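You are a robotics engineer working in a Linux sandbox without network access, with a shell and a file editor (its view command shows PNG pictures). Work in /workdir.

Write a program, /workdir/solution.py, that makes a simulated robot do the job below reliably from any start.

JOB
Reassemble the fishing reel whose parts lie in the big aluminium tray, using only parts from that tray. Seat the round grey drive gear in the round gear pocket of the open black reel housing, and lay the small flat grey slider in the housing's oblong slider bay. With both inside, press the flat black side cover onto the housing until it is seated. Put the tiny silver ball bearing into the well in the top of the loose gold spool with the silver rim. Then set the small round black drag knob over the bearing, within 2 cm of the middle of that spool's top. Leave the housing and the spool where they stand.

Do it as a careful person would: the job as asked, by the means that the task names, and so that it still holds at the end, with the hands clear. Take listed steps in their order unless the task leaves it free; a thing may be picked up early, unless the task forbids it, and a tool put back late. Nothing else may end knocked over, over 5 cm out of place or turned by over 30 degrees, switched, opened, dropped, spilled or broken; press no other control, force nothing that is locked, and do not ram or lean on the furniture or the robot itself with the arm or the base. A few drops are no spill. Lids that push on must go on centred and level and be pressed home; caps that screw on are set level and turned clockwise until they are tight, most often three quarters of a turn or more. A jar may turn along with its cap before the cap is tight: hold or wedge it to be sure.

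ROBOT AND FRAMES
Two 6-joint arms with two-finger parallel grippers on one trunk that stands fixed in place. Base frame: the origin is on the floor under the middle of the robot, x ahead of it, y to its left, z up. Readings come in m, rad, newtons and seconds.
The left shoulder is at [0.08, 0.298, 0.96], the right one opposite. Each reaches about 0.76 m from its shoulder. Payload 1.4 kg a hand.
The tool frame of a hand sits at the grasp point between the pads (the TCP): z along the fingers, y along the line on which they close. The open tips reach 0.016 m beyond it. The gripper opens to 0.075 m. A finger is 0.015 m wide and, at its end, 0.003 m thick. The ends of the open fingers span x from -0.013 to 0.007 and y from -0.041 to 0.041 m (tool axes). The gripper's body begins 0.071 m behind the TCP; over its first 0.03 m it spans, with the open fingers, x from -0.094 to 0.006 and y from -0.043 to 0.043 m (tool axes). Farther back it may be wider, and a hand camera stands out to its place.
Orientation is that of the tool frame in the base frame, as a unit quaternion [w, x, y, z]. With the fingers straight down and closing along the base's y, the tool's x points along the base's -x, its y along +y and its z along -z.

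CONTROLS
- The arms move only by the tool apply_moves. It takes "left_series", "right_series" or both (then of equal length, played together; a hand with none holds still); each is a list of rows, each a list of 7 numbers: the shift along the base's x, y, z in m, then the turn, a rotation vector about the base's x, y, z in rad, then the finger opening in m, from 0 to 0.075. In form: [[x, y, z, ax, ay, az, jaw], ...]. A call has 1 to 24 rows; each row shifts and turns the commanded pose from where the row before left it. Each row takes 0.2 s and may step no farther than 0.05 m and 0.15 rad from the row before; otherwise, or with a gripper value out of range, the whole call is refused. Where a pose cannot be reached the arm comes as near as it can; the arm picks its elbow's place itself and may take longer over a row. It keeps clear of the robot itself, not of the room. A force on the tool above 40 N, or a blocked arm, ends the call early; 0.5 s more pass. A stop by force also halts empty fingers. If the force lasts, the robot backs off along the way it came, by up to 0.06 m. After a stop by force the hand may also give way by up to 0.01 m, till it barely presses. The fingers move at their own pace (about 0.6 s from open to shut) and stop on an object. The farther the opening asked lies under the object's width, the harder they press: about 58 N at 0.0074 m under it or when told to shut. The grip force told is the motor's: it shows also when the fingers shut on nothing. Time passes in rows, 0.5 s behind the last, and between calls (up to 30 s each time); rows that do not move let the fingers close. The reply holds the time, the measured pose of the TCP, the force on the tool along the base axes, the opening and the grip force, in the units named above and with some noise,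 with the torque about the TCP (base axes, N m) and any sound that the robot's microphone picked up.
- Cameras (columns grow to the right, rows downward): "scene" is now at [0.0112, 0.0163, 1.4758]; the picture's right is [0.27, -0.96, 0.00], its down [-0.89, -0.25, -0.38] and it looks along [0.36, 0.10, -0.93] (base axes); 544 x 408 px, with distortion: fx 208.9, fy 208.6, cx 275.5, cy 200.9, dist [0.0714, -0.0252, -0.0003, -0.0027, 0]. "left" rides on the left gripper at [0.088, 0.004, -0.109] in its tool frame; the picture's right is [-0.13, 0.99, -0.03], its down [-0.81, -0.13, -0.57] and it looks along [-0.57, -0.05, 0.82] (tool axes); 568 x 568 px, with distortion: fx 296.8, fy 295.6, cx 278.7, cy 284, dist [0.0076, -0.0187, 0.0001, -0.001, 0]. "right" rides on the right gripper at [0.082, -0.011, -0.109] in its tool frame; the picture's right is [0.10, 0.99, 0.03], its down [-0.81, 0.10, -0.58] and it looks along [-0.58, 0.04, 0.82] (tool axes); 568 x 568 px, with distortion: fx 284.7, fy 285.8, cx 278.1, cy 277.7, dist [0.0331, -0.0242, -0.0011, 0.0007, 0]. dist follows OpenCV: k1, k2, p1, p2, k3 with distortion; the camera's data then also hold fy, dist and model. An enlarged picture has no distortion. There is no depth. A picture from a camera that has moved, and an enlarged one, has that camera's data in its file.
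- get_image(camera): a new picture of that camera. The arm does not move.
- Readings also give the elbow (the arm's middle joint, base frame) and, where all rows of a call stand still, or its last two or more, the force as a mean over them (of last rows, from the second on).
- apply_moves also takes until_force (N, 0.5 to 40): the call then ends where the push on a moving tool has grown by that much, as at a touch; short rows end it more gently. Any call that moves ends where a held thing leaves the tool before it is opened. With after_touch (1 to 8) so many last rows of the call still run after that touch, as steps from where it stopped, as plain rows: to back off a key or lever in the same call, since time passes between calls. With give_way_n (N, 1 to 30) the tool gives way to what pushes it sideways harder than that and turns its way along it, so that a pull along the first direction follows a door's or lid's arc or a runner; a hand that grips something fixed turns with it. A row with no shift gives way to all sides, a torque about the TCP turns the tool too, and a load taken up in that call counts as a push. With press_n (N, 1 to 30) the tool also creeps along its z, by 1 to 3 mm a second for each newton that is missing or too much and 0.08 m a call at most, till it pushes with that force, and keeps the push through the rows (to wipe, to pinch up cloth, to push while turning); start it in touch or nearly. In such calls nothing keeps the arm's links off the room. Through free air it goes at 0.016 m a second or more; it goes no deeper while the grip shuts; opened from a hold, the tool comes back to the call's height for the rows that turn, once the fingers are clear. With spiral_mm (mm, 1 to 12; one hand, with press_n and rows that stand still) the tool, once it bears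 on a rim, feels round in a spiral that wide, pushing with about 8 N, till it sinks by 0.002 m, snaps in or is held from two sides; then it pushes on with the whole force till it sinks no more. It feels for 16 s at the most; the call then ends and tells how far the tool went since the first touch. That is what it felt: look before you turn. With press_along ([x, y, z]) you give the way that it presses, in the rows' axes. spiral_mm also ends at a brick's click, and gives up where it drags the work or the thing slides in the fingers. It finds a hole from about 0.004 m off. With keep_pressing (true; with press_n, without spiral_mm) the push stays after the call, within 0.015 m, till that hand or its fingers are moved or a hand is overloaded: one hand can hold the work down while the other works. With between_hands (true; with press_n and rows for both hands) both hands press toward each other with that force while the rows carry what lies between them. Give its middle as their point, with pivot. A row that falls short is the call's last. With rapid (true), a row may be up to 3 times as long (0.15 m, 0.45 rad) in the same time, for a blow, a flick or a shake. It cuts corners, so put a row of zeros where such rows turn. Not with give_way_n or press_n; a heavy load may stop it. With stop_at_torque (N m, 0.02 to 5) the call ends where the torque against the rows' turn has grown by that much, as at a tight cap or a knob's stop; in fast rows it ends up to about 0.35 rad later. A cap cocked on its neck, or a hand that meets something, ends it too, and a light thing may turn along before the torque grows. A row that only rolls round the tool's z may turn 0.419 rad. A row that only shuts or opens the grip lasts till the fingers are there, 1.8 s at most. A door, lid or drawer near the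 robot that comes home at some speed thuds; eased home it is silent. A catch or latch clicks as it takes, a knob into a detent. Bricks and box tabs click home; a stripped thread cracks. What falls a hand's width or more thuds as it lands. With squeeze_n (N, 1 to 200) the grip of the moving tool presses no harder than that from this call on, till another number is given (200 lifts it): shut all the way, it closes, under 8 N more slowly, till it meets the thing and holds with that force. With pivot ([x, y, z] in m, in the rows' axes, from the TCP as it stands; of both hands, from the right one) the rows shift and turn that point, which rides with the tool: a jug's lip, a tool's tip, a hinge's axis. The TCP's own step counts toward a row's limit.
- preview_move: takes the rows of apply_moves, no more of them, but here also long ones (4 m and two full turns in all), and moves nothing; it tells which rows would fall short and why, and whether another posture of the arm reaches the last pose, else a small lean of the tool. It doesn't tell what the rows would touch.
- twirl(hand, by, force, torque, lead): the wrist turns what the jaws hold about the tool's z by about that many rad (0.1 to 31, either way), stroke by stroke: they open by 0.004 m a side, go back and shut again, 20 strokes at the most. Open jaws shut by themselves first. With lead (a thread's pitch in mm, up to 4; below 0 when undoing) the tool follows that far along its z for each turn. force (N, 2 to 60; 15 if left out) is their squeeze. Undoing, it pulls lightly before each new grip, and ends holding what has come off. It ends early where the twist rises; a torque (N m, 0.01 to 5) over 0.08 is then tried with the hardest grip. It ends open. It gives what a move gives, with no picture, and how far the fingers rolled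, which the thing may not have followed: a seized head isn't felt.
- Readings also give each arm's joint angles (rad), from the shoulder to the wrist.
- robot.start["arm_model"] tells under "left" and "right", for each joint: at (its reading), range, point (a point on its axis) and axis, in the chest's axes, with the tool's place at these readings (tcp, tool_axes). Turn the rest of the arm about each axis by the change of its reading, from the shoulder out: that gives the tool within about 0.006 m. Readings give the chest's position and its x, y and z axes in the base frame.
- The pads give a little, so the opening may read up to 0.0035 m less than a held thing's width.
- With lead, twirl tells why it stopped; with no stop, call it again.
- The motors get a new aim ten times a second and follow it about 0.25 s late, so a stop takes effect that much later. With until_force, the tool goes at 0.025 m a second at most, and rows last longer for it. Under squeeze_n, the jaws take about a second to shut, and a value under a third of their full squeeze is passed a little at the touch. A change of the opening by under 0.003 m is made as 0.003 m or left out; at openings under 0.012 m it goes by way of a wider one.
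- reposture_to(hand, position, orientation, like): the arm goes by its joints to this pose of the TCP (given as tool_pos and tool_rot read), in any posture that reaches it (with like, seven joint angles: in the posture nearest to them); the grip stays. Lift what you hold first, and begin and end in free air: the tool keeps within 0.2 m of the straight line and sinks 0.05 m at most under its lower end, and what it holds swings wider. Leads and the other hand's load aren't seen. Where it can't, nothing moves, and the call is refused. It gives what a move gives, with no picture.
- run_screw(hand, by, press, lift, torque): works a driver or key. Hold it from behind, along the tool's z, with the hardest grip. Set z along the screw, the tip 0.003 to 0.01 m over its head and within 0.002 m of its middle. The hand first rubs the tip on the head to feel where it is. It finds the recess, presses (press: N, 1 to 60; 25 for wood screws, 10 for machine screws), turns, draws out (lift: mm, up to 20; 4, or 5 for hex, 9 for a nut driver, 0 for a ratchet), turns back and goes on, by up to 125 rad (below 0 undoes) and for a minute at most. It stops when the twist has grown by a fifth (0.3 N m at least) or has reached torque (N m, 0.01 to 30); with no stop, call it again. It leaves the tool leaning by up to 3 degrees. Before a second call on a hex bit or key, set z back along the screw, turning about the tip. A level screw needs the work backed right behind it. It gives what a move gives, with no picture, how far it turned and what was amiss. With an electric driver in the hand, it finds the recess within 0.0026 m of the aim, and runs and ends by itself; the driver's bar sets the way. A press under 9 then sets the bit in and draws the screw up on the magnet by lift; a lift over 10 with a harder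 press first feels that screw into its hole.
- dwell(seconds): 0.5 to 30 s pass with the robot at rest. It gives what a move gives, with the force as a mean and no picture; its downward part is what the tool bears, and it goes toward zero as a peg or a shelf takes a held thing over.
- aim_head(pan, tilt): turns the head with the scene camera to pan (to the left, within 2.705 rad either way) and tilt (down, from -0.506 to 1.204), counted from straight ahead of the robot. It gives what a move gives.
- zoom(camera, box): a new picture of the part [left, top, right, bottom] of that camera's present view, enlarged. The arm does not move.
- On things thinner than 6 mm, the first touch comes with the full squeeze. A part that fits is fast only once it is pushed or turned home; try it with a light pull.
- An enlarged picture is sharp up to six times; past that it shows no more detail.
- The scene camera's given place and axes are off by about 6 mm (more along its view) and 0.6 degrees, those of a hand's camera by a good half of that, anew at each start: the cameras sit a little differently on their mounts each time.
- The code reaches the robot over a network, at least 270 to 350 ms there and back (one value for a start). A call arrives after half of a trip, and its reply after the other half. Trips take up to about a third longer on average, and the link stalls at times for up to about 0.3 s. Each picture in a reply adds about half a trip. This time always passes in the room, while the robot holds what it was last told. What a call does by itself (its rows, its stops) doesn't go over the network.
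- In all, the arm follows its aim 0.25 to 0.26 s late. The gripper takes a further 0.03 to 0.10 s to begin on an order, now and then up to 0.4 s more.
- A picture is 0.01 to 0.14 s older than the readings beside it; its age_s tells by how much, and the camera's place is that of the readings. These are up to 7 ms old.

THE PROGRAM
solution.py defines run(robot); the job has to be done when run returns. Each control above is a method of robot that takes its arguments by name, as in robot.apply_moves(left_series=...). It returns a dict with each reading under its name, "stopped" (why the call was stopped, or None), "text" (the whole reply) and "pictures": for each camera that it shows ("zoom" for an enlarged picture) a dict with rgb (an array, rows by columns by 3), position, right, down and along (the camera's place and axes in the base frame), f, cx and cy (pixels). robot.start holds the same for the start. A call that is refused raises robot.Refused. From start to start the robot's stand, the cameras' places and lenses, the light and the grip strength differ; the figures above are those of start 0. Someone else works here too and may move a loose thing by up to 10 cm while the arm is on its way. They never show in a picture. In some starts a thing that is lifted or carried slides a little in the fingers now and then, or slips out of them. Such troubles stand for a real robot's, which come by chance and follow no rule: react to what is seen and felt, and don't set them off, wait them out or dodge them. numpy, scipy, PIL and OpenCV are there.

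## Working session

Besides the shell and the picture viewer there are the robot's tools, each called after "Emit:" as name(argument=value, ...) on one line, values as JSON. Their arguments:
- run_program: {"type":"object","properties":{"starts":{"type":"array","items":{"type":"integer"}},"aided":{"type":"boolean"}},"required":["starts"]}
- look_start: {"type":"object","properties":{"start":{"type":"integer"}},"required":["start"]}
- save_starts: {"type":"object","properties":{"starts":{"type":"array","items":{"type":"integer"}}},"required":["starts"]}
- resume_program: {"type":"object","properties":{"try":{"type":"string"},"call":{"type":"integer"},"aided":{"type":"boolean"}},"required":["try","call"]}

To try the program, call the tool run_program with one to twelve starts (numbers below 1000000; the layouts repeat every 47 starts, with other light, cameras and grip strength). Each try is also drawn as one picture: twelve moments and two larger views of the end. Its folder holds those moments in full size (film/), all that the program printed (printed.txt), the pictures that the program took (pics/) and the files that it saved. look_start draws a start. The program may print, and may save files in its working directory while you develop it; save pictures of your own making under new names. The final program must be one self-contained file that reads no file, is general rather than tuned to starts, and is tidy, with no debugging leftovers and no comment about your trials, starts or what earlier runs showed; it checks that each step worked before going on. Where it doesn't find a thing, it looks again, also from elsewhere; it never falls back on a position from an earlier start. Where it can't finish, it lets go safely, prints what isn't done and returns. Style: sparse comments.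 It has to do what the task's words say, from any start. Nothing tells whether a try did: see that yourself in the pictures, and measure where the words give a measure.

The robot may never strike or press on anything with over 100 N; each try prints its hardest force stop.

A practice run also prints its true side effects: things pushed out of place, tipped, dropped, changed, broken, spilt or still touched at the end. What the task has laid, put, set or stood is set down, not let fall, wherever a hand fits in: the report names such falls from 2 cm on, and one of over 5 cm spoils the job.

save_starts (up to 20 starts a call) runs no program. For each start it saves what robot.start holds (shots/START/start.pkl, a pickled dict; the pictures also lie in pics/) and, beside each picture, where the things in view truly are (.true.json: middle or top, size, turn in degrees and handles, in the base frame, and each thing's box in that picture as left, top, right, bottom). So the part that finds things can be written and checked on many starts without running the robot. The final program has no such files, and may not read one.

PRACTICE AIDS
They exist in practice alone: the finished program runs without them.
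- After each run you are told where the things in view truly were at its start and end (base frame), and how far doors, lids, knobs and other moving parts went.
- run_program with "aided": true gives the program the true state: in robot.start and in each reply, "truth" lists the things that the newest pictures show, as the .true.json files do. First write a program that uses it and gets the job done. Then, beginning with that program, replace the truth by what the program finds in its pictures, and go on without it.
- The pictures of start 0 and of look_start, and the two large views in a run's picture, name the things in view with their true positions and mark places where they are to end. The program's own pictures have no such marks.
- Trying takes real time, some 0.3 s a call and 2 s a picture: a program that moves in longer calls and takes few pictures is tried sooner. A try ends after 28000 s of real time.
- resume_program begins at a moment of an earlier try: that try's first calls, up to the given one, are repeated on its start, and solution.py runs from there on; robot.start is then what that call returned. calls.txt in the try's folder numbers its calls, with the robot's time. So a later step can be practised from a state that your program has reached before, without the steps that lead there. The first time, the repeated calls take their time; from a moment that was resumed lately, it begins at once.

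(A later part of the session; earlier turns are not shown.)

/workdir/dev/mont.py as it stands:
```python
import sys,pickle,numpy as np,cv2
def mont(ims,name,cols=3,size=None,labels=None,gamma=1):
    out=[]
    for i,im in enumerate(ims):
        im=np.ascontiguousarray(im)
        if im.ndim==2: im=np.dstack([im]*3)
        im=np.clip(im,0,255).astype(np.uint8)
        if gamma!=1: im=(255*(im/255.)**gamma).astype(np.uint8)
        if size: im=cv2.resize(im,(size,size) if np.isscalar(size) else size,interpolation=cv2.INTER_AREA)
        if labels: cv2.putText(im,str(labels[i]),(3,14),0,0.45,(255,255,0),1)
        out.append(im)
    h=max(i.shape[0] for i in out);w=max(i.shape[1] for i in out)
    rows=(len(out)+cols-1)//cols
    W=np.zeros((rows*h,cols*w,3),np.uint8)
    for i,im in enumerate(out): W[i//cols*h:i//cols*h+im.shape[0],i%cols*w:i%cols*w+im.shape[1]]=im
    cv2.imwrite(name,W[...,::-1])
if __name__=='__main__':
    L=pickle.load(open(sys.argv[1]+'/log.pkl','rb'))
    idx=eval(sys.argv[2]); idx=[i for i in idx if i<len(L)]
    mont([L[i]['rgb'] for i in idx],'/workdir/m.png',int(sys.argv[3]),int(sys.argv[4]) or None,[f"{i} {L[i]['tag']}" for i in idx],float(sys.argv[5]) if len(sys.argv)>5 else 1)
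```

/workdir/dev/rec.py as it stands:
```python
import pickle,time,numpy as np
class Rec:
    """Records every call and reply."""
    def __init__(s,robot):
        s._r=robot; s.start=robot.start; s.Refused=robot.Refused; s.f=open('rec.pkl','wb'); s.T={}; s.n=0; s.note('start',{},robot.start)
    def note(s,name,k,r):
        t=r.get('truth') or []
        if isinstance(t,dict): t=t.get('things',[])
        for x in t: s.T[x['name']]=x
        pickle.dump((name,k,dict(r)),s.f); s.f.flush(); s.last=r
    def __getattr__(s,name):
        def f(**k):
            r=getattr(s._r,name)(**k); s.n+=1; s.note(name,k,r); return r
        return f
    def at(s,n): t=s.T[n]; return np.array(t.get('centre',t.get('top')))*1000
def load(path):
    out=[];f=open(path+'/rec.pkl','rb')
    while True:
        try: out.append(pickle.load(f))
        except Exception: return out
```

```bash
cd /workdir && cat src/c_arm.py src/d_vision.py
```

```text
# ---------------------------------------------------------------- arms

class Arm:
    """Moves one arm in the coordinates of its own readings, allowing for joint friction."""

    JOINTS = [0, 1, 3, 4, 5, 6]

    def __init__(self, robot, side):
        self.robot, self.side = robot, side
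        model = robot.start["arm_model"][side]
        chest = np.array(robot.start["chest position"])
        self.zero = np.array(model["at"])[self.JOINTS]
        self.limits = np.array(model["range"])[self.JOINTS]
        self.limits[2, 0] = 0.33  # keeps the elbow bent
        self.pivots = (np.array(model["point"])[self.JOINTS] + chest) * 1000
        self.axes = unit(np.array(model["axis"])[self.JOINTS])
        self.tool = pose((model["tcp"] + chest) * 1000, turn_of(np.array(model["tool_axes"]).T))
        self.sag = np.zeros(6)
        self.drag = np.array([3.0, 14, 11, 10, 4, 6]) / 1000
        self.read(robot.start)
        self.aim, self.jaw = self.pose, min(self.gap, 75)

    def read(self, reply):
        w, x, y, z = reply[self.side + "_tool_rot"]
        told = pose(np.array(reply[self.side + "_tool_pos"]) * 1000, Rotation.from_quat([x, y, z, w]).as_rotvec())
        joints = np.array(reply[self.side + "_joint angles"])[self.JOINTS]
        T, J = self.forward(joints)
        noise = np.diag([150.0 ** 2] * 3 + [4.0] * 3)
        self.joints = joints + J.T @ np.linalg.solve(J @ J.T + noise, difference(told, T))
        self.pose = self.forward(self.joints)[0]
        self.gap = reply[self.side + "_finger_gap"] * 1000
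        self.force = np.array(reply[self.side + "_wrist_force"])

    def forward(self, joints):
        """The tool's pose and its Jacobian (shift, turn)."""
        T, axes, pivots = np.eye(4), [], []
        for axis, pivot, angle in zip(self.axes, self.pivots, joints - self.zero):
            axes.append(T[:3, :3] @ axis)
            pivots.append(apply(T, pivot))
            link = pose(turn=axis * angle)
            link[:3, 3] = pivot - link[:3, :3] @ pivot
            T = T @ link
        T = T @ self.tool
        return T, np.c_[np.cross(axes, T[:3, 3] - np.array(pivots)), axes].T

    def bearing(self, place):
        dx, dy = place[:2] - self.pivots[0, :2]
        return np.arctan2(dy, dx)

    def solve(self, target, joints=None):
        """Joint angles for a pose, and how far they stay from their limits (negative: out of reach)."""
        if joints is None:
            bearing, up = self.bearing(target[:3, 3]), self.axes[0, 2]
            roll = wrap(bearing - np.arctan2(-target[0, 1], target[1, 1]))
            joints = np.array([up * bearing, 0.8, 1.2, 1.1, np.pi / 2, up * roll])
        low, high = self.limits.T
        for _ in range(15):
            T, J = self.forward(joints)
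            error = difference(target, T)
            if np.abs(error).max() < 1e-4:
                return joints, min((joints - low).min(), (high - joints).min())
            step = np.linalg.lstsq(J, error, rcond=None)[0]
            joints = np.clip(joints + step * min(1, 0.4 / np.abs(step).max()), low - 0.05, high + 0.05)
        return joints, -1.0

    def reach(self, target, joints=None):
        joints, margin = self.solve(target, joints)
        if margin < -0.02:
            raise Setback(f"a pose is out of the {self.side} arm's reach")
        return joints

    def play(self, poses, **options):
        rows, aims = [], []
        for target in poses:
            step = difference(target, aims[-1] if aims else self.aim)
            n = int(max(norm(step[:3]) / 45, norm(step[3:]) / 0.14)) + 1
            rows += [np.r_[step[:3] / n / 1000, step[3:] / n, self.jaw / 1000].tolist()] * n
            aims += [stepped(target, -step * i / n) for i in reversed(range(n))]
        for i in range(0, len(rows), 24):
            reply = self.robot.apply_moves(**{self.side + "_series": rows[i:i + 24]}, **options)
            self.read(reply)
            self.aim = aims[i:i + 24][-1]
            if reply["stopped"] or "press_n" in options:
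                self.aim = self.pose
                break
        return reply

    def play_joints(self, path, **options):
        return self.play([self.forward(joints)[0] for joints in path], **options)

    def glide(self, target, pace=6.0):
        """Go straight to a pose, each joint led by the lag that its friction asks for."""
        step = difference(target, self.pose)
        n = int(max(norm(step[:3]), norm(step[3:]) * 250) / pace) + 2
        path = [self.joints]
        for share in np.sin(np.linspace(0, np.pi / 2, n + 1)[1:]):
            path.append(self.reach(stepped(self.pose, step * share), path[-1]))
        way, led = np.zeros(6), []
        for before, joints in zip(path, path[1:]):
            way = np.clip(way + (joints - before) / (0.3 * self.drag), -1, 1)
            led.append(joints + self.sag + way * self.drag)
        reply = self.play_joints(led + led[-1:])
        miss = np.clip(path[-1] - self.joints, -0.02, 0.02) * (np.abs(self.joints - path[0]) > self.drag)
        return reply, miss * (np.abs(way) == 1), way

    def go(self, target, pace=6.0):
        reply, miss, way = self.glide(target, pace)
        if reply["stopped"]:
            raise Setback(f"the {self.side} arm was stopped: {reply['stopped']}")
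        self.sag += 0.35 * miss
        self.drag = np.clip(self.drag + 0.15 * miss * way, 0.001, 0.04)

    def swing(self, target):
        """Go to a pose by the joints, through free air."""
        end = self.reach(target)
        n = int(np.abs(end - self.joints).max() / 0.08) + 2
        shares = (1 - np.cos(np.linspace(0, np.pi, n + 1)[1:])) / 2
        self.play_joints([self.joints + self.sag + (end - self.joints) * share for share in shares])

    def drawn_in(self, bearing):
        return flat(*self.pivots[0, :2], self.pivots[1, 2] + 50, bearing) @ pose((240, 0, 0)) @ hand_pose(0, 0)

    def squeeze(self, newtons):
        self.jaw = 0
        self.play([self.aim] * 8, squeeze_n=newtons)

    def open(self, gap):
        self.jaw = min(gap, 75)
        self.play([self.aim] * 4)


# ---------------------------------------------------------------- pictures

class Picture:
    def __init__(self, data):
        self.rgb = data["rgb"]
        self.focal = np.array([data["f"], data.get("fy", data["f"])])
        self.middle = np.array([data["cx"], data["cy"]])
        self.lens = data.get("dist", np.zeros(5))
        self.size = np.array(self.rgb.shape[1::-1])
        axes = np.array([data["right"], data["down"], data["along"]]).T
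        self.told = self.pose = pose(np.array(data["position"]) * 1000, turn_of(axes))
        self.grey = self.rgb.astype(np.float32).mean(2)

    def pixels(self, points):
        seen = apply(inv(self.pose), points)
        x, y = np.moveaxis(seen[..., :2] / np.maximum(seen[..., 2:], 1), -1, 0)
        k1, k2, p1, p2 = self.lens[:4]
        r2 = np.minimum(x * x + y * y, 2.5)
        radial = 1 + k1 * r2 + k2 * r2 * r2 + 2 * (p1 * y + p2 * x) * (r2 < 2.5)
        return np.stack([x * radial + p2 * r2, y * radial + p1 * r2], -1) * self.focal + self.middle

    def shows(self, points):
        return (np.abs(self.pixels(points) - self.size / 2) < self.size / 2 - 4).all(-1)

    def grain(self, place):
        """The width of a pixel at a place."""
        return max(apply(inv(self.pose), place)[2], 1) / self.focal[0]

    def sample(self, image, points, blur):
        grain = self.grain(points.reshape(-1, 3).mean(0))
        smooth = cv2.GaussianBlur(image, (0, 0), max(0.6, blur / grain))
        where = self.pixels(points).astype(np.float32).reshape(len(points), -1, 2)
        values = cv2.remap(smooth, where, None, cv2.INTER_CUBIC, borderMode=cv2.BORDER_REPLICATE)
        return values.reshape(points.shape[:-1] + image.shape[2:])

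    def edge_offsets(self, T, edges, rising, reach):
        """For each model edge, the way along its normal to an edge in the picture, and its contrast."""
        points, tangents, normals = (v[:, None, None] for v in edges[:3])
        step = max(reach / 14, self.grain(T[:3, 3]) / 2)
        n = int(reach / step) + 3
        across = np.arange(-n, n + 1) * step
        strip = points + normals * across[:, None, None] + tangents * np.linspace(-0.5, 0.5, 3)[:, None]
        profile = self.sample(self.grey, apply(T, strip), 0.8 * step).mean(2)
        slope = (profile[:, 2:] - profile[:, :-2]) / 2
        slope = np.where(rising[:, None], slope, np.abs(slope))
        before, peak, after = slope[:, :-2], slope[:, 1:-1], slope[:, 2:]
        contrast = np.where((peak >= before) & (peak > after) & (peak > 0.8), peak / (profile[:, 2:-2] + 30), 0)
        best = np.arange(len(peak)), (np.sqrt(contrast) * np.exp(-(across[2:-2] / reach) ** 2)).argmax(1)
        fine = (before - after)[best] / np.minimum(2 * (before - 2 * peak + after)[best], -1e-6)
        return across[2:-2][best[1]] + step * np.clip(fine, -0.5, 0.5), contrast[best]

    def support(self, T, edges, rising):
        """How well the picture's gradients line up with each model edge, from -1 to 1."""
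        points, tangents, normals = edges[:3]
        step = max(0.3, 0.7 * self.grain(T[:3, 3]))
        along = np.cross(normals, unit(points - apply(inv(T), self.pose[:3, 3])))
        around = points[:, None] + step * np.stack([normals, -normals, along, -along], 1)
        shade = np.log(np.maximum(self.sample(self.grey, apply(T, around), step), 0) + 20)
        a, b = shade[:, 0] - shade[:, 1], shade[:, 2] - shade[:, 3]
        return (a * np.where(rising, np.abs(a), a) - b * b) / (a * a + b * b + 0.04 ** 2)

    def search(self, shape, T, radius, yaws, hidden, cell, keep=8):
        """The likeliest poses of a shape that is shifted and turned in the x-y plane of T."""
        eye = apply(inv(T), self.pose[:3, 3])
        level = np.median(shape.corners[:, 2])
        outlines = []
        for yaw in yaws:
            turn = flat(0, 0, 0, yaw)
            points, tangents, normals, outline = shape.edges(apply(inv(turn), eye), 350)
            seen = apply(turn, np.array([points, points + 0.1 * tangents, points + 0.1 * normals]))
            seen = seen[:, outline | (not shape.dark)] - eye
            spot, ahead, aside = (eye + seen * (level - eye[2]) / seen[..., 2:])[..., :2] @ [1, 1j]
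            out = 1j * (ahead - spot) / np.abs(ahead - spot)
            outlines.append((spot / cell, out * np.sign((out.conj() * (aside - spot)).real)))
        half = int(max(np.abs(spots).max() for spots, _ in outlines)) + 2
        n = int(radius / cell)
        x, y = np.meshgrid(*[np.arange(-n - half, n + half + 1) * cell] * 2)
        grid = apply(T, np.stack([x, y, np.full_like(x, level)], -1))
        gy, gx = np.gradient(np.log(np.maximum(self.sample(self.grey, grid, 0.5 * cell), 0) + 20))
        power = 1 if shape.dark else 2
        field = ((gx + 1j * gy) / np.sqrt(gx ** 2 + gy ** 2 + 0.04 ** 2)) ** power * self.shows(grid)
        coarse = grid[2::4, 2::4]
        field *= 1 - cv2.resize(hidden(coarse.reshape(-1, 3)).reshape(coarse.shape[:2]).astype(float), x.shape)
        field = cv2.GaussianBlur(np.dstack([field.real, field.imag]).astype(np.float32), (0, 0), 0.7)
        found = []
        for yaw, (spots, out) in zip(yaws, outlines):
            stencil = np.zeros((2 * half + 1,) * 2, complex)
            np.add.at(stencil, (np.rint(spots.imag).astype(int) + half, np.rint(spots.real).astype(int) + half),
                      out ** power / len(out))
            scores = cv2.matchTemplate(field, np.dstack([stencil.real, stencil.imag]).astype(np.float32), cv2.TM_CCORR)
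            for _ in range(keep):
                _, score, _, (u, v) = cv2.minMaxLoc(scores)
                found.append((score, (u - n) * cell, (v - n) * cell, yaw))
                cv2.circle(scores, (u, v), 5, -1, -1)
        best = []
        for score, x, y, yaw in sorted(found, reverse=True):
            if all(np.hypot(x - a, y - b) > 5 * cell or abs(wrap(yaw - c)) > 0.4 for a, b, c in best):
                best.append((x, y, yaw))
        return [T @ flat(x, y, 0, yaw) for x, y, yaw in best[:keep]]


def twist(T):
    return np.r_[T[:3, 3], turn_of(T)]


def adjoint(T):
    A = block_diag(T[:3, :3], T[:3, :3])
    A[:3, 3:] = np.cross(T[:3, 3], T[:3, :3].T).T
    return A


class Match:
    """A shape fitted to the edges in a picture, starting from a guess."""

    def __init__(self, picture, shape, guess, expected, spread, hidden, reach=2.0):
        self.pose, self.score, self.share, self.info = guess, 0.0, 0.0, np.zeros((6, 6))
        grain, stiffness = picture.grain(guess[:3, 3]), inv(spread)
        for i, span in enumerate(np.geomspace(reach, 0.6, 8) + grain):
            T = self.pose
            if i % 4 == 0:
                edges = shape.edges(apply(inv(T), picture.pose[:3, 3]))
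                points = apply(T, edges[0])
                seen = picture.shows(points) & ~hidden(points)
                if seen.sum() < 15:
                    return
                edges = [v[seen] for v in edges]
                rising = edges[3] & shape.dark
            offsets, contrast = picture.edge_offsets(T, edges, rising, span)
            weights = np.minimum(contrast / 0.04, 1) * np.where(edges[3], 1, 0.7) / (1 + (offsets / (0.3 * span)) ** 2)
            weights /= (0.3 * span) ** 2 + grain ** 2
            rows = np.c_[edges[2], np.cross(edges[0], edges[2])]
            self.info = rows.T @ (rows * weights[:, None])
            pull = rows.T @ (weights * offsets) + stiffness @ twist(inv(T) @ expected)
            step = np.linalg.solve(self.info + stiffness, pull)
            self.pose = T @ pose(step[:3], step[3:])
        self.edges, self.share = edges, seen.mean()
        self.score = picture.support(self.pose, edges, rising).mean()
```

```bash
cd /workdir && cat src/e_world.py
```

```text
# ---------------------------------------------------------------- estimation

class World:
    """A tree of frames whose errors make up the state of a Kalman filter."""

    OFFSETS = [0.03, 0.04, 0.04, 0.05, 0.05, 0.05]
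    WANDER = np.array([2.5, 3, 4, 5, 4, 4]) / 1000
    JITTER = np.array([1.5, 0.5, 0.5, 1.5, 2, 2]) / 1000
    BENDING = [0.015] * 3
    BACKLASH = np.array([2.5, 0, 0, 0, 1.5, 2]) / 1000

    def __init__(self, arms):
        self.arms, self.links, self.slots = arms, {}, {}
        self.state, self.cov = np.zeros(0), np.zeros((0, 0))
        self.last = {side: arm.joints for side, arm in arms.items()}
        self.slack = {side: np.zeros(6) for side in arms}
        for side in arms:
            self.put(side, None, None, np.r_[self.OFFSETS, self.WANDER, self.BENDING])

    def put(self, name, parent, T, sigma):
        if name not in self.slots:
            self.slots[name] = len(self.state) + np.arange(len(sigma))
            self.state, self.cov = np.pad(self.state, (0, len(sigma))), np.pad(self.cov, (0, len(sigma)))
        slot = self.slots[name]
        self.links[name] = parent, T
        self.state[slot] = self.cov[slot] = self.cov[:, slot] = 0
        self.loosen(name, sigma)

    def loosen(self, name, sigma):
        slot = self.slots[name]
        self.cov[slot, slot] += np.square(sigma)

    def parent(self, name):
        return self.links.get(name, [None])[0]

    def drift(self, side):
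        """Forget what was learnt about the joints' local errors as far as the arm has moved."""
        joints, slot = self.arms[side].joints, self.slots[side][6:12]
        self.slack[side] = self.slack_at(side, joints)
        way, self.last[side] = np.abs(joints - self.last[side]), joints
        kept = np.exp(-way.sum() / 1.5)
        self.state[slot] *= kept
        self.cov[slot] *= kept
        self.cov[:, slot] *= kept
        self.cov[slot, slot] += self.WANDER ** 2 * (1 - kept ** 2) + self.JITTER ** 2 * np.minimum(way / 0.005, 1)

    def slack_at(self, side, joints):
        return np.clip(self.slack[side] - (joints - self.last[side]), -self.BACKLASH, self.BACKLASH)

    def joint_errors(self, side, joints):
        """The matrix that turns an arm's part of the state into errors of its joint angles."""
        T, J = self.arms[side].forward(joints)
        lever = J[2] + np.cross(J[3:].T, T[:3, :3] @ (-40, 0, -130))[:, 2]
        return np.c_[np.eye(6), np.eye(6), np.diag(lever / (1, 300, 300, 100, 1, 1))[:, 1:4]]

    def reading(self, side, T):
        """What an arm has to read for its tool to be truly at T."""
        arm = self.arms[side]
        joints = arm.solve(T)[0]
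        links = joints - self.joint_errors(side, joints) @ self.state[self.slots[side]]
        ahead = np.clip((links - self.last[side] - self.slack[side]) / 0.0005, -1, 1)
        motors = links + ahead * self.BACKLASH - (1 - np.abs(ahead)) * self.slack[side]
        return arm.forward(motors)[0] @ inv(arm.forward(joints)[0]) @ T

    def chain(self, name):
        """A frame's pose, and how the state moves it."""
        J = np.zeros((6, len(self.state)))
        if name is None:
            return np.eye(4), J
        slot = self.slots[name]
        if name in self.arms:
            arm = self.arms[name]
            if arm.joints is not self.last[name]:
                self.drift(name)
            errors = self.joint_errors(name, arm.joints)
            T, by_joints = arm.forward(arm.joints + self.slack[name] + errors @ self.state[slot])
            J[:, slot] = adjoint(pose(T[:3, 3])) @ by_joints @ errors
            return T, J
        parent, link = self.links[name]
        T, J = self.chain(parent)
        T = T @ link @ pose(self.state[slot[:3]])
        J[:, slot] = adjoint(T)
        return T @ pose(turn=self.state[slot[3:]]), J

    def pose(self, name, frame=None):
        return inv(self.chain(frame)[0]) @ self.chain(name)[0]

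    def view(self, name, camera):
        (T, J), (C, K) = self.chain(name), self.chain(camera)
        return inv(C) @ T, adjoint(inv(T)) @ (J - K)

    def spread(self, name, camera):
        J = self.view(name, camera)[1]
        return J @ self.cov @ J.T + MODEL_ERROR

    def observe(self, name, camera, seen, info, noise):
        """Take in a pose seen from a camera, unless it is far too unlikely."""
        prior = self.state.copy()
        for _ in range(4):
            T, J = self.view(name, camera)
            weight = np.linalg.solve(np.eye(6) + info @ (J @ self.cov @ J.T + noise), info)
            news = twist(inv(T) @ seen) + J @ (self.state - prior)
            gain = self.cov @ J.T @ weight
            self.state = prior + gain @ news
        self.surprise = news @ weight @ news
        if self.surprise > 50:
            self.state = prior
            return False
        self.cov -= gain @ J @ self.cov
        self.cov = (self.cov + self.cov.T) / 2
        return True


MODEL_ERROR = np.diag([0.15, 0.15, 0.15, 0.008, 0.008, 0.004]) ** 2
LYING = np.array([10, 10, 0.2, 0.01, 0.01, 0.25])
NUDGED = np.array([1, 1, 0.05, 0.003, 0.003, 0.03])
SHAKEN = np.array([1, 1, 1, 0.04, 0.04, 0.04])
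PARTS = ["housing", "cover", "spool", "knob", "gear", "slider", "bearing"]
LEAST_SCORE = {"tray": 0.3, "housing": 0.5, "cover": 0.5, "spool": 0.45, "knob": 0.5, "gear": 0.4, "slider": 0.4,
               "bearing": 0.4, "left": 0.35, "right": 0.35}


class Eyes:
    """Takes pictures and keeps the world up to date from them."""

    def __init__(self, robot, arms, world):
        self.robot, self.arms, self.world = robot, arms, world
        self.shapes = make_shapes()
        self.whole = {name: Picture(robot.start["pictures"][name]) for name in ("scene", *SIDES)}
        self.mounts = {side: inv(arms[side].tool) @ self.whole[side].told for side in SIDES}
        for side in SIDES:
            world.put(side + " camera", side, self.mounts[side], [4, 4, 4, 0.005, 0.005, 0.005])

    def snap(self, camera, points=None):
        """A picture, enlarged to take in the given points."""
        frame = camera + " camera"
        if points is None:
            picture = Picture(self.robot.get_image(camera=camera)["pictures"][camera])
        else:
            whole = self.whole[camera]
            whole.pose = self.world.pose(frame)
            spots = whole.pixels(points)
            half = np.clip((np.ptp(spots, axis=0) / whole.size).max(), 0.17, 0.99) * whole.size / 2
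            middle = np.clip((spots.min(0) + spots.max(0)) / 2, half, whole.size - half)
            area = [int(v) for v in np.r_[middle - half, middle + half]]
            picture = Picture(self.robot.zoom(camera=camera, box=area)["pictures"]["zoom"])
        if camera in self.arms:
            arm = self.arms[camera]
            arm.pose = picture.told @ inv(self.mounts[camera])
            arm.joints = arm.solve(arm.pose, arm.joints)[0]
            self.shapes[camera] = fingers_shape(arm.gap)
        picture.camera, picture.frame, picture.pose = camera, frame, self.world.pose(frame)
        return picture

    def screen(self, name, picture):
        """A test for points that other things hide in a picture."""
        others = [other for other in PARTS + [picture.camera] if other != name and other in self.world.links]
        back = {other: inv(self.world.pose(other)) for other in others + [name] if other in self.world.links}

        def hidden(points):
            out = np.zeros(len(points), bool)
            for other in others:
                eye = apply(back[other], picture.pose[:3, 3])
                out |= self.shapes[other].hit(eye, apply(back[other], points), 0.6) < 1 - 1.5 / norm(eye)
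            if picture.camera in self.arms:
                eye, local = apply(back[picture.camera], picture.pose[:3, 3]), apply(back[picture.camera], points)
                out |= np.cross(local - eye, (6.5, 0, -40) - eye)[:, 1] > 0
            return out
        return hidden

    def find(self, name, picture, T, radius, turn, spread, levels=(0,)):
        """Matches for a thing near T, the best first."""
        shape = self.shapes[name]
        cell = np.clip(shape.radius / 60, 0.8, 2.5)
        step = 3 * cell / shape.radius
        n = int(min(turn, shape.period / 2) / step + 0.5)
        yaws, hidden = np.arange(-n, n + 1) * step, self.screen(name, picture)
        matches = [Match(picture, shape, guess, guess, spread, hidden, 2.5 * cell)
                   for level in levels
                   for guess in picture.search(shape, T @ pose((0, 0, level)), radius, yaws, hidden, cell)]
        return sorted((match for match in matches if match.share > 0.25), key=lambda match: -match.score)

    def accept(self, name, picture, match):
        seen = inv(picture.pose) @ match.pose
        depth = np.r_[inv(seen)[:3, 3] * 0.15 / self.shapes[name].radius, 0, 0, 0]
        return (match.score > LEAST_SCORE[name]
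                and self.world.observe(name, picture.frame, seen, match.info, MODEL_ERROR + np.outer(depth, depth)))

    def track(self, name, picture):
        """Fit a thing where it is expected, searching as widely as it is uncertain."""
        picture.pose, T = self.world.pose(picture.frame), self.world.pose(name)
        shape, spread = self.shapes[name], self.world.spread(name, picture.frame)
        if picture.shows(apply(T, shape.corners)).mean() < 0.3:
            return False
        sigma, hidden = np.sqrt(np.diag(spread)), self.screen(name, picture)
        guesses = [T]
        if norm(sigma[:3]) > 2:
            levels = (-sigma[2], 0, sigma[2]) if sigma[2] > 6 else (0,)
            near = self.find(name, picture, T, 3 * norm(sigma[:3]), 2.5 * sigma[5], spread, levels)
            guesses += [match.pose for match in near[:1]]
        matches = [Match(picture, shape, guess, T, spread, hidden) for guess in guesses]
        return self.accept(name, picture, max(matches, key=lambda match: match.score))

    def look(self, side, *wanted):
        """Look through a hand's camera; returns the wanted things that were not found."""
        world = self.world
        points = [apply(world.pose(side), box((6,), (-45, 45), (-20, 25)))]
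        for name in wanted:
            margin = min(6 + 2 * np.sqrt(np.trace(world.spread(name, side + " camera")[:3, :3])), 40)
            points += [apply(world.pose(name), self.shapes[name].corners) + shift for shift in ring(margin, 0, n=6)]
        picture = self.snap(side, np.vstack(points))
        self.track(side, picture)
        for name in PARTS:
            if world.parent(name) == "floor":
                world.loosen(name, 0.2 * NUDGED)
                if name not in wanted:
                    self.track(name, picture)
        missing = []
        for name in wanted:
            doubt = NUDGED if world.parent(name) == "floor" else SHAKEN
            for scale in (0.5, 4):
                world.loosen(name, scale * doubt)
                if self.track(name, picture):
                    break
            else:
                missing.append(name)
        return missing
```

```bash
cd /workdir && cat src/f_job.py; cat mk.sh; cat dev/hooks.py dev/t_gear.py
```

```text
# ---------------------------------------------------------------- the job

class Grip:
    """Where the pads meet a part: spot, height of the fingertips, width, and headings (None: any)."""

    def __init__(self, spot, tips, width, headings=None):
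        self.spot, self.tips, self.width, self.headings = np.array(spot, float), tips, width, headings

    def hand(self, T, heading, lean):
        hand = hand_pose(heading, lean)
        lowest = apply(hand, [(6, 0, 15.6), (-2, 0, 16)])[:, 2].min()
        along = (lowest + self.spot[2] - self.tips - 2 * hand[2, 0]) / hand[2, 2]
        return pose(apply(T, self.spot)) @ hand @ pose((-2, 0, -along))


ACROSS_X, ACROSS_Y = np.array([90, -90]) * DEG, np.array([0, 180]) * DEG
GRIPS = {
    "gear": [Grip((0, 0, 11.5), 6.5, 7.7)],
    "slider": [Grip((0, 5, 3), 0, 21, ACROSS_X), Grip((0, 0.4, 2), 0, 27, ACROSS_Y)],
    "cover": [Grip((-10.5, 1, 3.3), 0.5, 56, ACROSS_X)],
    "bearing": [Grip((0, 0, 2.5), 0, 11)],
    "knob": [Grip((0, 0, 2), 0, 25.4)],
}
GOALS = {
    "gear": ("housing", [flat(0, 0, 2.6)]),
    "slider": ("housing", [flat(-18, 2, 8), flat(-18, 2, 8, np.pi)]),
    "cover": ("housing", [flat(0, 0, 14.6)]),
    "bearing": ("spool", [flat(0, 0, 23)]),
    "knob": ("spool", [flat(0, 0, 32.2)]),
}


class Job:
    def __init__(self, robot):
        self.robot = robot
        self.arms = {side: Arm(robot, side) for side in SIDES}
        self.world = World(self.arms)
        self.eyes = Eyes(robot, self.arms, self.world)
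        self.out, self.calibrated = set(SIDES), set()

    # -- moving

    def height(self, side):
        return apply(self.world.pose(side, "floor"), [(6, 0, 15.6), (-2, 0, 16)])[:, 2].min()

    def go(self, side, T, pace=6.0):
        self.arms[side].go(self.world.reading(side, T), pace)

    def rise(self, side, height):
        if self.height(side) < height - 3:
            self.go(side, raised(self.world.pose(side), height - self.height(side)), 10)

    def park(self, side):
        if side in self.out:
            arm = self.arms[side]
            if side in self.calibrated:
                self.rise(side, 90)
            arm.swing(arm.drawn_in(arm.bearing(arm.pose[:3, 3])))
            arm.swing(arm.drawn_in(10 * DEG * np.sign(arm.pivots[0, 1])))
            self.out.remove(side)

    def bring(self, side):
        """Bring an arm out over the tray and, the first time, learn its errors there."""
        if side in self.out:
            return
        for other in SIDES:
            self.park(other)
        arm, world = self.arms[side], self.world
        middle = apply(world.pose("housing"), (35, -60, 0))
        bearing = arm.bearing(middle)
        radius = np.clip(norm(middle[:2] - arm.pivots[0, :2]), 380, 470)
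        arm.jaw = 60
        self.out.add(side)
        arm.swing(arm.drawn_in(bearing))
        arm.swing(flat(*arm.pivots[0, :2], middle[2] + 110, bearing) @ pose((radius, 0, 0)) @ hand_pose(0, 12 * DEG))
        if side not in self.calibrated:
            if not self.eyes.track(side, self.eyes.snap(side, apply(world.pose(side), box((6,), (-55, 55), (-35, 25))))):
                raise Setback(f"the {side} camera does not see its fingers")
        picture = self.eyes.snap(side)
        if sum(self.eyes.track(name, picture) for name in PARTS[:4] if world.parent(name)) < 2:
            raise Setback(f"the {side} camera does not see the parts")
        self.calibrated.add(side)

    def travel(self, side, T, height):
        """Go over T, with the fingertips at a height above the tray's floor."""
        self.rise(side, height)
        tips = apply(inv(self.world.pose("floor")) @ T, [(6, 0, 15.6), (-2, 0, 16)])[:, 2].min()
        self.go(side, raised(T, height - tips), 18)

    # -- finding

    def find_tray(self):
        world, eyes = self.world, self.eyes
        for pan in (0.0, 0.4, -0.4):
            self.robot.aim_head(pan=pan, tilt=1.05)
            told = Picture(self.robot.get_image(camera="scene")["pictures"]["scene"]).told
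            world.put("scene camera", None, told, [6, 6, 9, 0.01, 0.01, 0.01])
            world.put("floor", None, flat(0, 0, self.arms["left"].pivots[1, 2] - 200), [0, 0, 20, 0, 0, 0])
            ahead = world.pose("floor") @ flat(0, 0, 0, pan) @ pose((420, 0, 0))
            picture = eyes.snap("scene", apply(ahead, box((-260, 300), (-420, 420), (0,))))
            found = eyes.find("tray", picture, ahead, 260, np.pi, np.diag([20, 20, 20, 0.01, 0.01, 0.1]) ** 2, (-12, 12))
            if found:
                T = found[0].pose
                world.put("tray", "floor", flat(*T[:2, 3], 0, yaw_of(T)), [30, 30, 4, 0.01, 0.01, 0.1])
                if eyes.accept("tray", picture, found[0]):
                    return
                del world.links["tray"]
        raise Setback("the tray was not found")

    def inside_tray(self, points):
        """How far points lie inside the edge of the tray's floor."""
        beyond = np.abs(apply(inv(self.world.pose("tray")), points)[..., :2]) - (TRAY_FLOOR - 18)
        return 18 - norm(np.maximum(beyond, 0)) - np.minimum(beyond.max(-1), 0)

    def seek(self, name, picture):
        """Search the whole tray for a part."""
        world, eyes = self.world, self.eyes
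        world.links.pop(name, None)
        picture.pose = world.pose(picture.frame)
        middle = world.pose("floor") @ flat(*world.pose("tray")[:2, 3])
        for match in eyes.find(name, picture, middle, 175, np.pi, np.diag(LYING ** 2) + MODEL_ERROR):
            if self.inside_tray(match.pose[:3, 3]) > 0:
                world.put(name, "floor", flat(*match.pose[:2, 3], 0, yaw_of(match.pose)), LYING * (5, 5, 1, 1, 1, 1))
                if eyes.accept(name, picture, match):
                    return True
                del world.links[name]
        return False

    def survey(self):
        for side in SIDES:
            self.park(side)
        if not self.world.parent("tray"):
            self.find_tray()
        corners = box(*np.outer(TRAY_FLOOR + 6, (-1, 1)), (0, 25))
        self.overview = self.eyes.snap("scene", apply(self.world.pose("tray"), corners))
        for name in PARTS:
            if not self.world.parent(name):
                self.seek(name, self.overview)

    def see(self, side, *names):
        missing = self.eyes.look(side, *names)
        if missing:
            raise Setback(f"the {missing[0]} is not where it was expected")

    # -- planning

    def clearance(self, points, skip):
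        """The least room between points and the tray's wall or the known parts."""
        up = apply(inv(self.world.pose("floor")), points)[:, 2]
        room = np.maximum(self.inside_tray(points) + 4 + 0.5 * up, up - TRAY_RIM).min()
        for name in PARTS:
            if name != skip and self.world.parent(name):
                room = min(room, self.eyes.shapes[name].distance(apply(inv(self.world.pose(name)), points)).min())
        return room

    def cost(self, side, hand, name, gap):
        """How awkward a pose of the hand is; infinite if it cannot be taken."""
        arm = self.arms[side]
        joints, margin = arm.solve(self.world.reading(side, hand))
        if margin > 0.04:
            margin = min(margin, arm.solve(self.world.reading(side, raised(hand, 45)), joints)[1])
        if margin < 0.04:
            return np.inf
        fingers = np.array([(x, sign * (gap / 2 + y), z) for sign in (1, -1)
                            for z, back, thick in ((15, -3, 2.5), (10, -8, 3.7), (4, -13, 4.8), (-4, -19, 6.2), (-16, -28, 9))
                            for x in np.linspace(back, 6.5, 5) for y in (0, thick)])
        room = self.clearance(apply(hand, fingers), name)
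        camera = apply(hand @ self.eyes.mounts[side], [(0, 0, -10)])
        room = min(room, (self.clearance(camera, name) - 26) / 3)
        return 4 * max(0, 0.3 - margin) / 0.3 + max(0, 2.5 - room) ** 2 + joints[5] ** 2 + max(0, 215 - camera[0, 0]) / 10

    def best_heading(self, side, name, grip, T, lean, gap):
        headings = self.arms[side].bearing(T[:3, 3]) + np.arange(-75, 76, 15) * DEG
        return min((self.cost(side, grip.hand(T, heading, lean), name, gap), heading) for heading in headings)

    def plan(self, name, source, goals):
        """The easiest way to take a part from one pose to any of some others."""
        plans = []
        for side, grip, lean, goal in itertools.product(SIDES, GRIPS[name], np.arange(0, 33, 4) * DEG, goals):
            ends = (source, grip.width + 8), (goal, grip.width + 2)
            if grip.headings is None:
                ways = [[self.best_heading(side, name, grip, T, lean, gap) for T, gap in ends]]
            else:
                ways = [[(self.cost(side, grip.hand(T, yaw_of(T) + turn, lean), name, gap), yaw_of(T) + turn)
                         for T, gap in ends] for turn in grip.headings]
            for (taking, first), (leaving, last) in ways:
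                plans.append(Plan(taking + leaving + (lean / DEG - 8) ** 2 / 150, side, grip, lean, first, last, goal))
        return min(plans, key=lambda plan: plan.cost)

    # -- handling

    def line_up(self, side, target, names, slack):
        """Bring the tool to a target that moves with what the camera sees."""
        for _ in range(4):
            for _ in range(8):
                self.go(side, target())
                error = difference(target(), self.world.pose(side))
                if norm(error[:2]) < 0.7 * slack and abs(error[2]) < 2:
                    break
            self.see(side, *names)
            if norm(difference(target(), self.world.pose(side))[:2]) < slack:
                return

    def pick(self, name, plan):
        side, grip, world = plan.side, plan.grip, self.world
        arm = self.arms[side]
        turn = plan.first - yaw_of(world.pose(name))

        def hand(height):
            T = world.pose(name)
            return raised(grip.hand(T, plan.first if grip.headings is None else yaw_of(T) + turn, plan.lean), height)

        self.bring(side)
        self.rise(side, 55)
        arm.jaw = grip.width + 8
        self.travel(side, hand(0), 55)
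        self.see(side, name)
        self.go(side, hand(25), 10)
        self.see(side, name)
        self.line_up(side, lambda: hand(self.eyes.shapes[name].height - grip.tips + 2), [name], 1.5)
        arm.glide(world.reading(side, hand(-1 if grip.tips < 1 else 0)), 4)
        self.see(side, name)
        arm.squeeze(20)
        held = world.pose(name, side)
        held[1, 3] -= apply(held, grip.spot)[1]
        world.put(name, side, held, 1.5 * SHAKEN)
        self.rise(side, 30 + grip.tips)
        self.see(side, name)

    def place(self, name, plan, base):
        side, world = plan.side, self.world
        seat = inv(world.pose(base)) @ plan.goal

        def hand(height):
            goal = world.pose(base) @ raised(seat, height)
            T = goal @ world.pose(side, name)
            if plan.grip.headings is None:
                T = goal @ flat(0, 0, 0, plan.last - np.arctan2(-T[0, 1], T[1, 1])) @ world.pose(side, name)
            return T

        top = self.eyes.shapes[base].height
        self.travel(side, hand(0), top + 13 + plan.grip.tips)
        self.see(side, base, name)
        self.line_up(side, lambda: hand(top - seat[2, 3] + 5), [base, name], 0.8)
        return hand


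Plan = namedtuple("Plan", "cost side grip lean first last goal")
cat /workdir/src/*.py /workdir/dev/hooks.py /workdir/dev/$1.py > /workdir/solution.py

import sys,time,os; sys.path.insert(0,'/workdir/dev')
from rec import Rec
np.set_printoptions(precision=1,suppress=True,linewidth=200)
LOG=open('log.txt','w'); ROBOT=[None]; T0=time.time()
def log(*a): print(f'[{ROBOT[0].n}]',*a,file=LOG,flush=True)
os.makedirs('ov',exist_ok=True)
def tw(T): return twist(T)*[1,1,1,1/DEG,1/DEG,1/DEG]
_accept=Eyes.accept
def accept(self,name,picture,match):
    pre=self.world.pose(name); self.world.surprise=-1
    if not hasattr(picture,'ov'): picture.ov=(255*(picture.rgb/255.)**0.7).astype(np.uint8); picture.n=ROBOT[0].n
    ok=_accept(self,name,picture,match)
    if hasattr(match,'edges'):
        for u in picture.pixels(apply(match.pose,match.edges[0])): cv2.circle(picture.ov,(int(u[0]*16),int(u[1]*16)),10,(0,255,0) if ok else (255,0,0),-1,cv2.LINE_AA,4)
    cv2.imwrite(f'ov/{picture.n:04d}.jpg',picture.ov[...,::-1])
    log(f'   {name} {"ok" if ok else "NO"} sc {match.score:.2f} sh {match.share:.2f} chi {self.world.surprise:.0f} d',tw(inv(pre)@match.pose))
    return ok
Eyes.accept=accept
def traced(cls,n):
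    f=getattr(cls,n)
    def g(self,*a,**k):
        log(n,*[x for x in a if isinstance(x,(str,int,float))],f't={time.time()-T0:.0f}'); r=f(self,*a,**k)
        if isinstance(r,Plan): log('  plan',round(r.cost,1),r.side,r.grip.width,np.array([r.lean,r.first,r.last])/DEG)
        return r
    setattr(cls,n,g)
for _n in ('survey','bring','pick','place','plan','line_up','check','set_down','route','recover','press_cover'):
    if hasattr(Job,_n): traced(Job,_n)
_glide=Arm.glide
def glide(self,target,*a,**k):
    d=difference(target,self.pose)[:3]; r=_glide(self,target,*a,**k); log('   glide',d,'err',(self.pose-target)[:3,3],'F',self.force,'gap',round(self.gap,1)); return r
Arm.glide=glide
NAMES={'main drive gear':'gear','gear pocket':'housing','oscillation slider':'slider','reel side cover':'cover','large ball bearing':'bearing','gold spool':'spool','loose drag knob':'knob'}
def truths():
    T=ROBOT[0].T
    return '; '.join(f"{v} {np.array(T[k].get('centre',T[k].get('top')))*1000} y{T[k].get('yaw')} t{T[k].get('tilt')}" for k,v in NAMES.items() if k in T)
def run(robot):
    robot=ROBOT[0]=Rec(robot); j=Job(robot); w=j.world
    j.survey(); log(truths())
    for name,(base,seats) in GOALS.items():
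        plan=j.plan(name,w.pose(name),[w.pose(base)@s for s in seats]); side=plan.side; arm=j.arms[side]
        if not np.isfinite(plan.cost): continue
        seat=inv(w.pose(base))@plan.goal
        j.pick(name,plan); hand=j.place(name,plan._replace(goal=w.pose(base)@seat),base)
        if name=='gear': j.line_up(side,lambda:hand(7),[base],0.6)
        arm.glide(w.reading(side,hand(-3)),3); j.eyes.look(side,base,name); log('DOWN',tw(w.pose(name,base)),truths())
        arm.open(arm.gap+5); w.put(name,base,w.pose(name,base),1.5*SHAKEN); j.eyes.look(side,base,name); log('OPEN',tw(w.pose(name,base)))
        j.rise(side,50); j.eyes.look(side,base,name); log('UP',tw(w.pose(name,base)),truths())
```

View /workdir/start0/pics/000_scene.png

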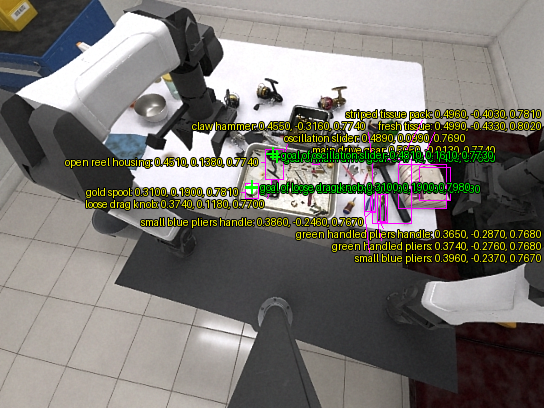

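```bash
cd /workdir && ls runs; ls runs/016_start0; ls runs/016_start0/ov; cat shots/0/pics/000_scene.true.json | head -150; cat dev/rec.py dev/replay.py dev/ov.py dev/ed.py dev/core.py
```

```text
004_start5
005_start5
006_start37
007_start37
008_start1
009_start1
010_start6
011_start1
011_start6
012_start6
013_start1
013_start6
015_start1
015_start3
016_start0
017_start2
replay
calls.txt
film
film.png
log.txt
ov
pics
printed.txt
rec.pkl
solution.py
0007.jpg
0008.jpg
0011.jpg
0012.jpg
0014.jpg
0016.jpg
0021.jpg
0023.jpg
0026.jpg
0028.jpg
0031.jpg
0033.jpg
0039.jpg
0048.jpg
0052.jpg
0057.jpg
0066.jpg
0068.jpg
0070.jpg
0072.jpg
0075.jpg
0077.jpg
0080.jpg
0086.jpg
0088.jpg
0091.jpg
0094.jpg
0102.jpg
0104.jpg
0106.jpg
0108.jpg
0110.jpg
{"time_s": 0.0, "things": [{"name": "main drive gear", "centre": [0.505, -0.013, 0.774], "size": [0.027, 0.027, 0.017], "yaw": 64.0, "tilt": 0, "foot_top_z": [0.765, 0.782], "box": [312, 158, 319, 164]}, {"name": "gear pocket", "top": [0.474, 0.145, 0.768], "size": [0.028, 0.028], "yaw": -111.0}, {"name": "oscillation slider", "centre": [0.489, 0.099, 0.769], "size": [0.022, 0.027, 0.008], "yaw": -97.0, "tilt": 0, "foot_top_z": [0.765, 0.773], "box": [284, 155, 290, 161]}, {"name": "slider bay", "top": [0.481, 0.161, 0.773], "size": [0.027, 0.031], "yaw": -111.0}, {"name": "open reel housing", "centre": [0.451, 0.138, 0.774], "size": [0.107, 0.093, 0.017], "yaw": -111.0, "tilt": 0, "foot_top_z": [0.765, 0.783], "box": [265, 149, 283, 179]}, {"name": "large ball bearing", "centre": [0.312, 0.066, 0.767], "size": [0.011, 0.011, 0.004], "yaw": -108.0, "tilt": 0, "foot_top_z": [0.765, 0.769]}, {"name": "gold spool well", "top": [0.31, 0.19, 0.788], "size": [0.024, 0.024], "yaw": -85.0}, {"name": "loose drag knob", "centre": [0.374, 0.118, 0.77],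 "size": [0.025, 0.025, 0.01], "yaw": -159.0, "tilt": 0, "foot_top_z": [0.765, 0.775], "box": [271, 179, 278, 186]}, {"name": "gold spool", "centre": [0.31, 0.19, 0.781], "size": [0.043, 0.043, 0.032], "yaw": -85.0, "tilt": 0, "foot_top_z": [0.765, 0.797], "box": [245, 183, 258, 198]}, {"name": "green handled pliers handle", "centre": [0.365, -0.287, 0.768], "moves": "turns", "axis": [0.02, 0.0, 1.0], "pivot": [0.396, -0.28, 0.768], "now": 0.0, "shut_open": [0.0, 32.0], "box": [380, 194, 387, 222]}, {"name": "green handled pliers", "centre": [0.374, -0.276, 0.768], "size": [0.107, 0.023, 0.01], "yaw": 180.0, "tilt": 1, "foot_top_z": [0.762, 0.774], "box": [377, 194, 385, 221]}, {"name": "fresh tissue", "centre": [0.499, -0.433, 0.802], "corners": [[0.57, -0.454, 0.793], [0.548, -0.378, 0.803], [0.428, -0.412, 0.805], [0.45, -0.487, 0.79]], "top_z": 0.806, "own_corners": [[0.548, -0.378, 0.803], [0.428, -0.412, 0.805], [0.45, -0.487, 0.79], [0.57, -0.454, 0.793]], "lies_open": 1.0, "box": [419, 167, 450, 200]}, {"name": "small blue pliers handle", "centre": [0.386, -0.246, 0.767], "moves": "turns", "axis": [0.02, 0.0, 1.0], "pivot": [0.415, -0.243, 0.767], "now": -0.0, "shut_open": [0.0, 32.0], "box": [370, 189, 375, 212]}, {"name": "striped tissue pack", "centre": [0.496, -0.403, 0.781], "corners": [[0.587, -0.449, 0.781], [0.562, -0.327, 0.768], [0.406, -0.358, 0.768], [0.429, -0.48, 0.767]], "top_z": 0.804, "box": [398, 164, 446, 208]}, {"name": "small blue pliers", "centre": [0.396, -0.237, 0.767], "size": [0.099, 0.02, 0.008], "yaw": 173.0, "tilt": 1, "foot_top_z": [0.762, 0.772], "box": [364, 189, 375, 211]}, {"name": "claw hammer", "centre": [0.455, -0.316, 0.774], "size": [0.248, 0.088, 0.022], "yaw": -153.0, "tilt": 0, "foot_top_z": [0.762, 0.786], "box": [372, 159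, 411, 223]}]}import pickle,time,numpy as np
class Rec:
    """Records every call and reply."""
    def __init__(s,robot):
        s._r=robot; s.start=robot.start; s.Refused=robot.Refused; s.f=open('rec.pkl','wb'); s.T={}; s.n=0; s.note('start',{},robot.start)
    def note(s,name,k,r):
        t=r.get('truth') or []
        if isinstance(t,dict): t=t.get('things',[])
        for x in t: s.T[x['name']]=x
        pickle.dump((name,k,dict(r)),s.f); s.f.flush(); s.last=r
    def __getattr__(s,name):
        def f(**k):
            r=getattr(s._r,name)(**k); s.n+=1; s.note(name,k,r); return r
        return f
    def at(s,n): t=s.T[n]; return np.array(t.get('centre',t.get('top')))*1000
def load(path):
    out=[];f=open(path+'/rec.pkl','rb')
    while True:
        try: out.append(pickle.load(f))
        except Exception: return out
"""python3 dev/replay.py RUN : replays recorded replies through the present solution.py"""
import sys,glob,os,runpy; sys.path.insert(0,'/workdir/dev')
from rec import load
class End(BaseException): pass
class Fake:
    class Refused(Exception): pass
    def __init__(s,run,upto=10**9):
        s.R=load(sorted(glob.glob('/workdir/runs/'+run+'*'))[-1]); s.start=s.R[0][2]; s.i=0; s.upto=upto
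    def __getattr__(s,name):
        def f(**k):
            pic=name in('zoom','get_image')
            if s.i+1>=min(len(s.R),s.upto): raise End
            if pic:
                s.i+=1
                while s.R[s.i][0] not in('zoom','get_image'): s.i+=1
                r=s.R[s.i][2]; p=list(r['pictures'].values())[0]; return {**r,'pictures':{'zoom':p,k['camera']:p}}
            if s.R[s.i+1][0] not in('zoom','get_image'): s.i+=1; s.move=s.R[s.i][2]
            return s.move
        return f
if __name__=='__main__':
    f=Fake(sys.argv[1],int(sys.argv[2]) if len(sys.argv)>2 else 10**9); os.makedirs('/workdir/runs/replay',exist_ok=True); os.chdir('/workdir/runs/replay')
    try: runpy.run_path('/workdir/solution.py')['run'](f)
    except End: pass
import sys,glob,cv2; sys.path.insert(0,'/workdir/dev')
from mont import mont
from rec import load
d=sorted(glob.glob('/workdir/runs/'+sys.argv[1]+'*'))[-1]; ims=[];R=None; ns=sys.argv[2].split(',')
for n in ns:
    if n[0]=='r':
        R=R or load(d); ims.append(255*(list(R[int(n[1:])][2]['pictures'].values())[0]['rgb']/255.)**0.55)
    else: ims.append(cv2.imread(f'{d}/ov/{int(n):04d}.jpg')[...,::-1])
mont(ims,'/workdir/m.png',int(sys.argv[3]) if len(sys.argv)>3 else 3,int(sys.argv[4]) if len(sys.argv)>4 else None,ns)
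def sub(f,a,b):
    import glob
    f=(glob.glob('/workdir/src/'+f+'_*')+[f])[0]; s=open(f).read(); assert a in s,(f,a); open(f,'w').write(s.replace(a,b))
def between(f,a,b,new):
    import glob
    f=(glob.glob('/workdir/src/'+f+'_*')+[f])[0]; s=open(f).read(); i=s.index(a); j=s.index(b,i+1) if b else len(s); open(f,'w').write(s[:i]+new+s[j:])
import glob,sys
sys.path.insert(0,'/workdir/dev')
for _f in sorted(glob.glob('/workdir/src/*.py')): exec(compile(open(_f).read(),_f,'exec'))
from rec import load
from mont import mont
from pics import pics
import time,pickle
np.set_printoptions(precision=2,suppress=True,linewidth=200)
def draw(im,pic,T,shape=None,edges=None,up=1,col=(255,0,0)):
    e=edges if edges is not None else shape.edges(apply(inv(T),pic.pose[:3,3]))
    for u,o in zip((pic.pixels(apply(T,e[0]))+.5)*up-.5,e[3]):
        if abs(u).max()<1e4: cv2.circle(im,(int(u[0]*16),int(u[1]*16)),10,col if o else (0,255,0),-1,cv2.LINE_AA,4)
def canvas(pic,up=1,gamma=0.8): return cv2.resize((255*(pic.rgb/255.)**gamma).astype(np.uint8),None,fx=up,fy=up,interpolation=cv2.INTER_CUBIC)
NAMES={'main drive gear':'gear','gear pocket':'housing','oscillation slider':'slider','reel side cover':'cover','large ball bearing':'bearing','gold spool':'spool','loose drag knob':'knob','aluminium work tray':'tray'}
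```

```bash
cd /workdir && python3 dev/ov.py 016 r8,r28,r57,r68,r72,r110 3 500 && grep -o '"[^"]*goal[^"]*"[^}]*' -r start0/pics/*.json | head; ls start0/pics; cat start0/pics/000_scene.json | head -c 1500
```

```text
000_left.json
000_left.png
000_right.json
000_right.png
000_scene.json
000_scene.png
{"position": [0.0112, 0.0163, 1.4758], "right": [0.2728, -0.9621, 0.0], "down": [-0.8902, -0.2524, -0.3793], "along": [0.3649, 0.1035, -0.9253], "f": 208.9, "cx": 275.5, "cy": 200.9, "fy": 208.6, "dist": [0.0714, -0.0252, -0.0003, -0.0027, 0], "model": "radial", "age_s": 0.044}
```

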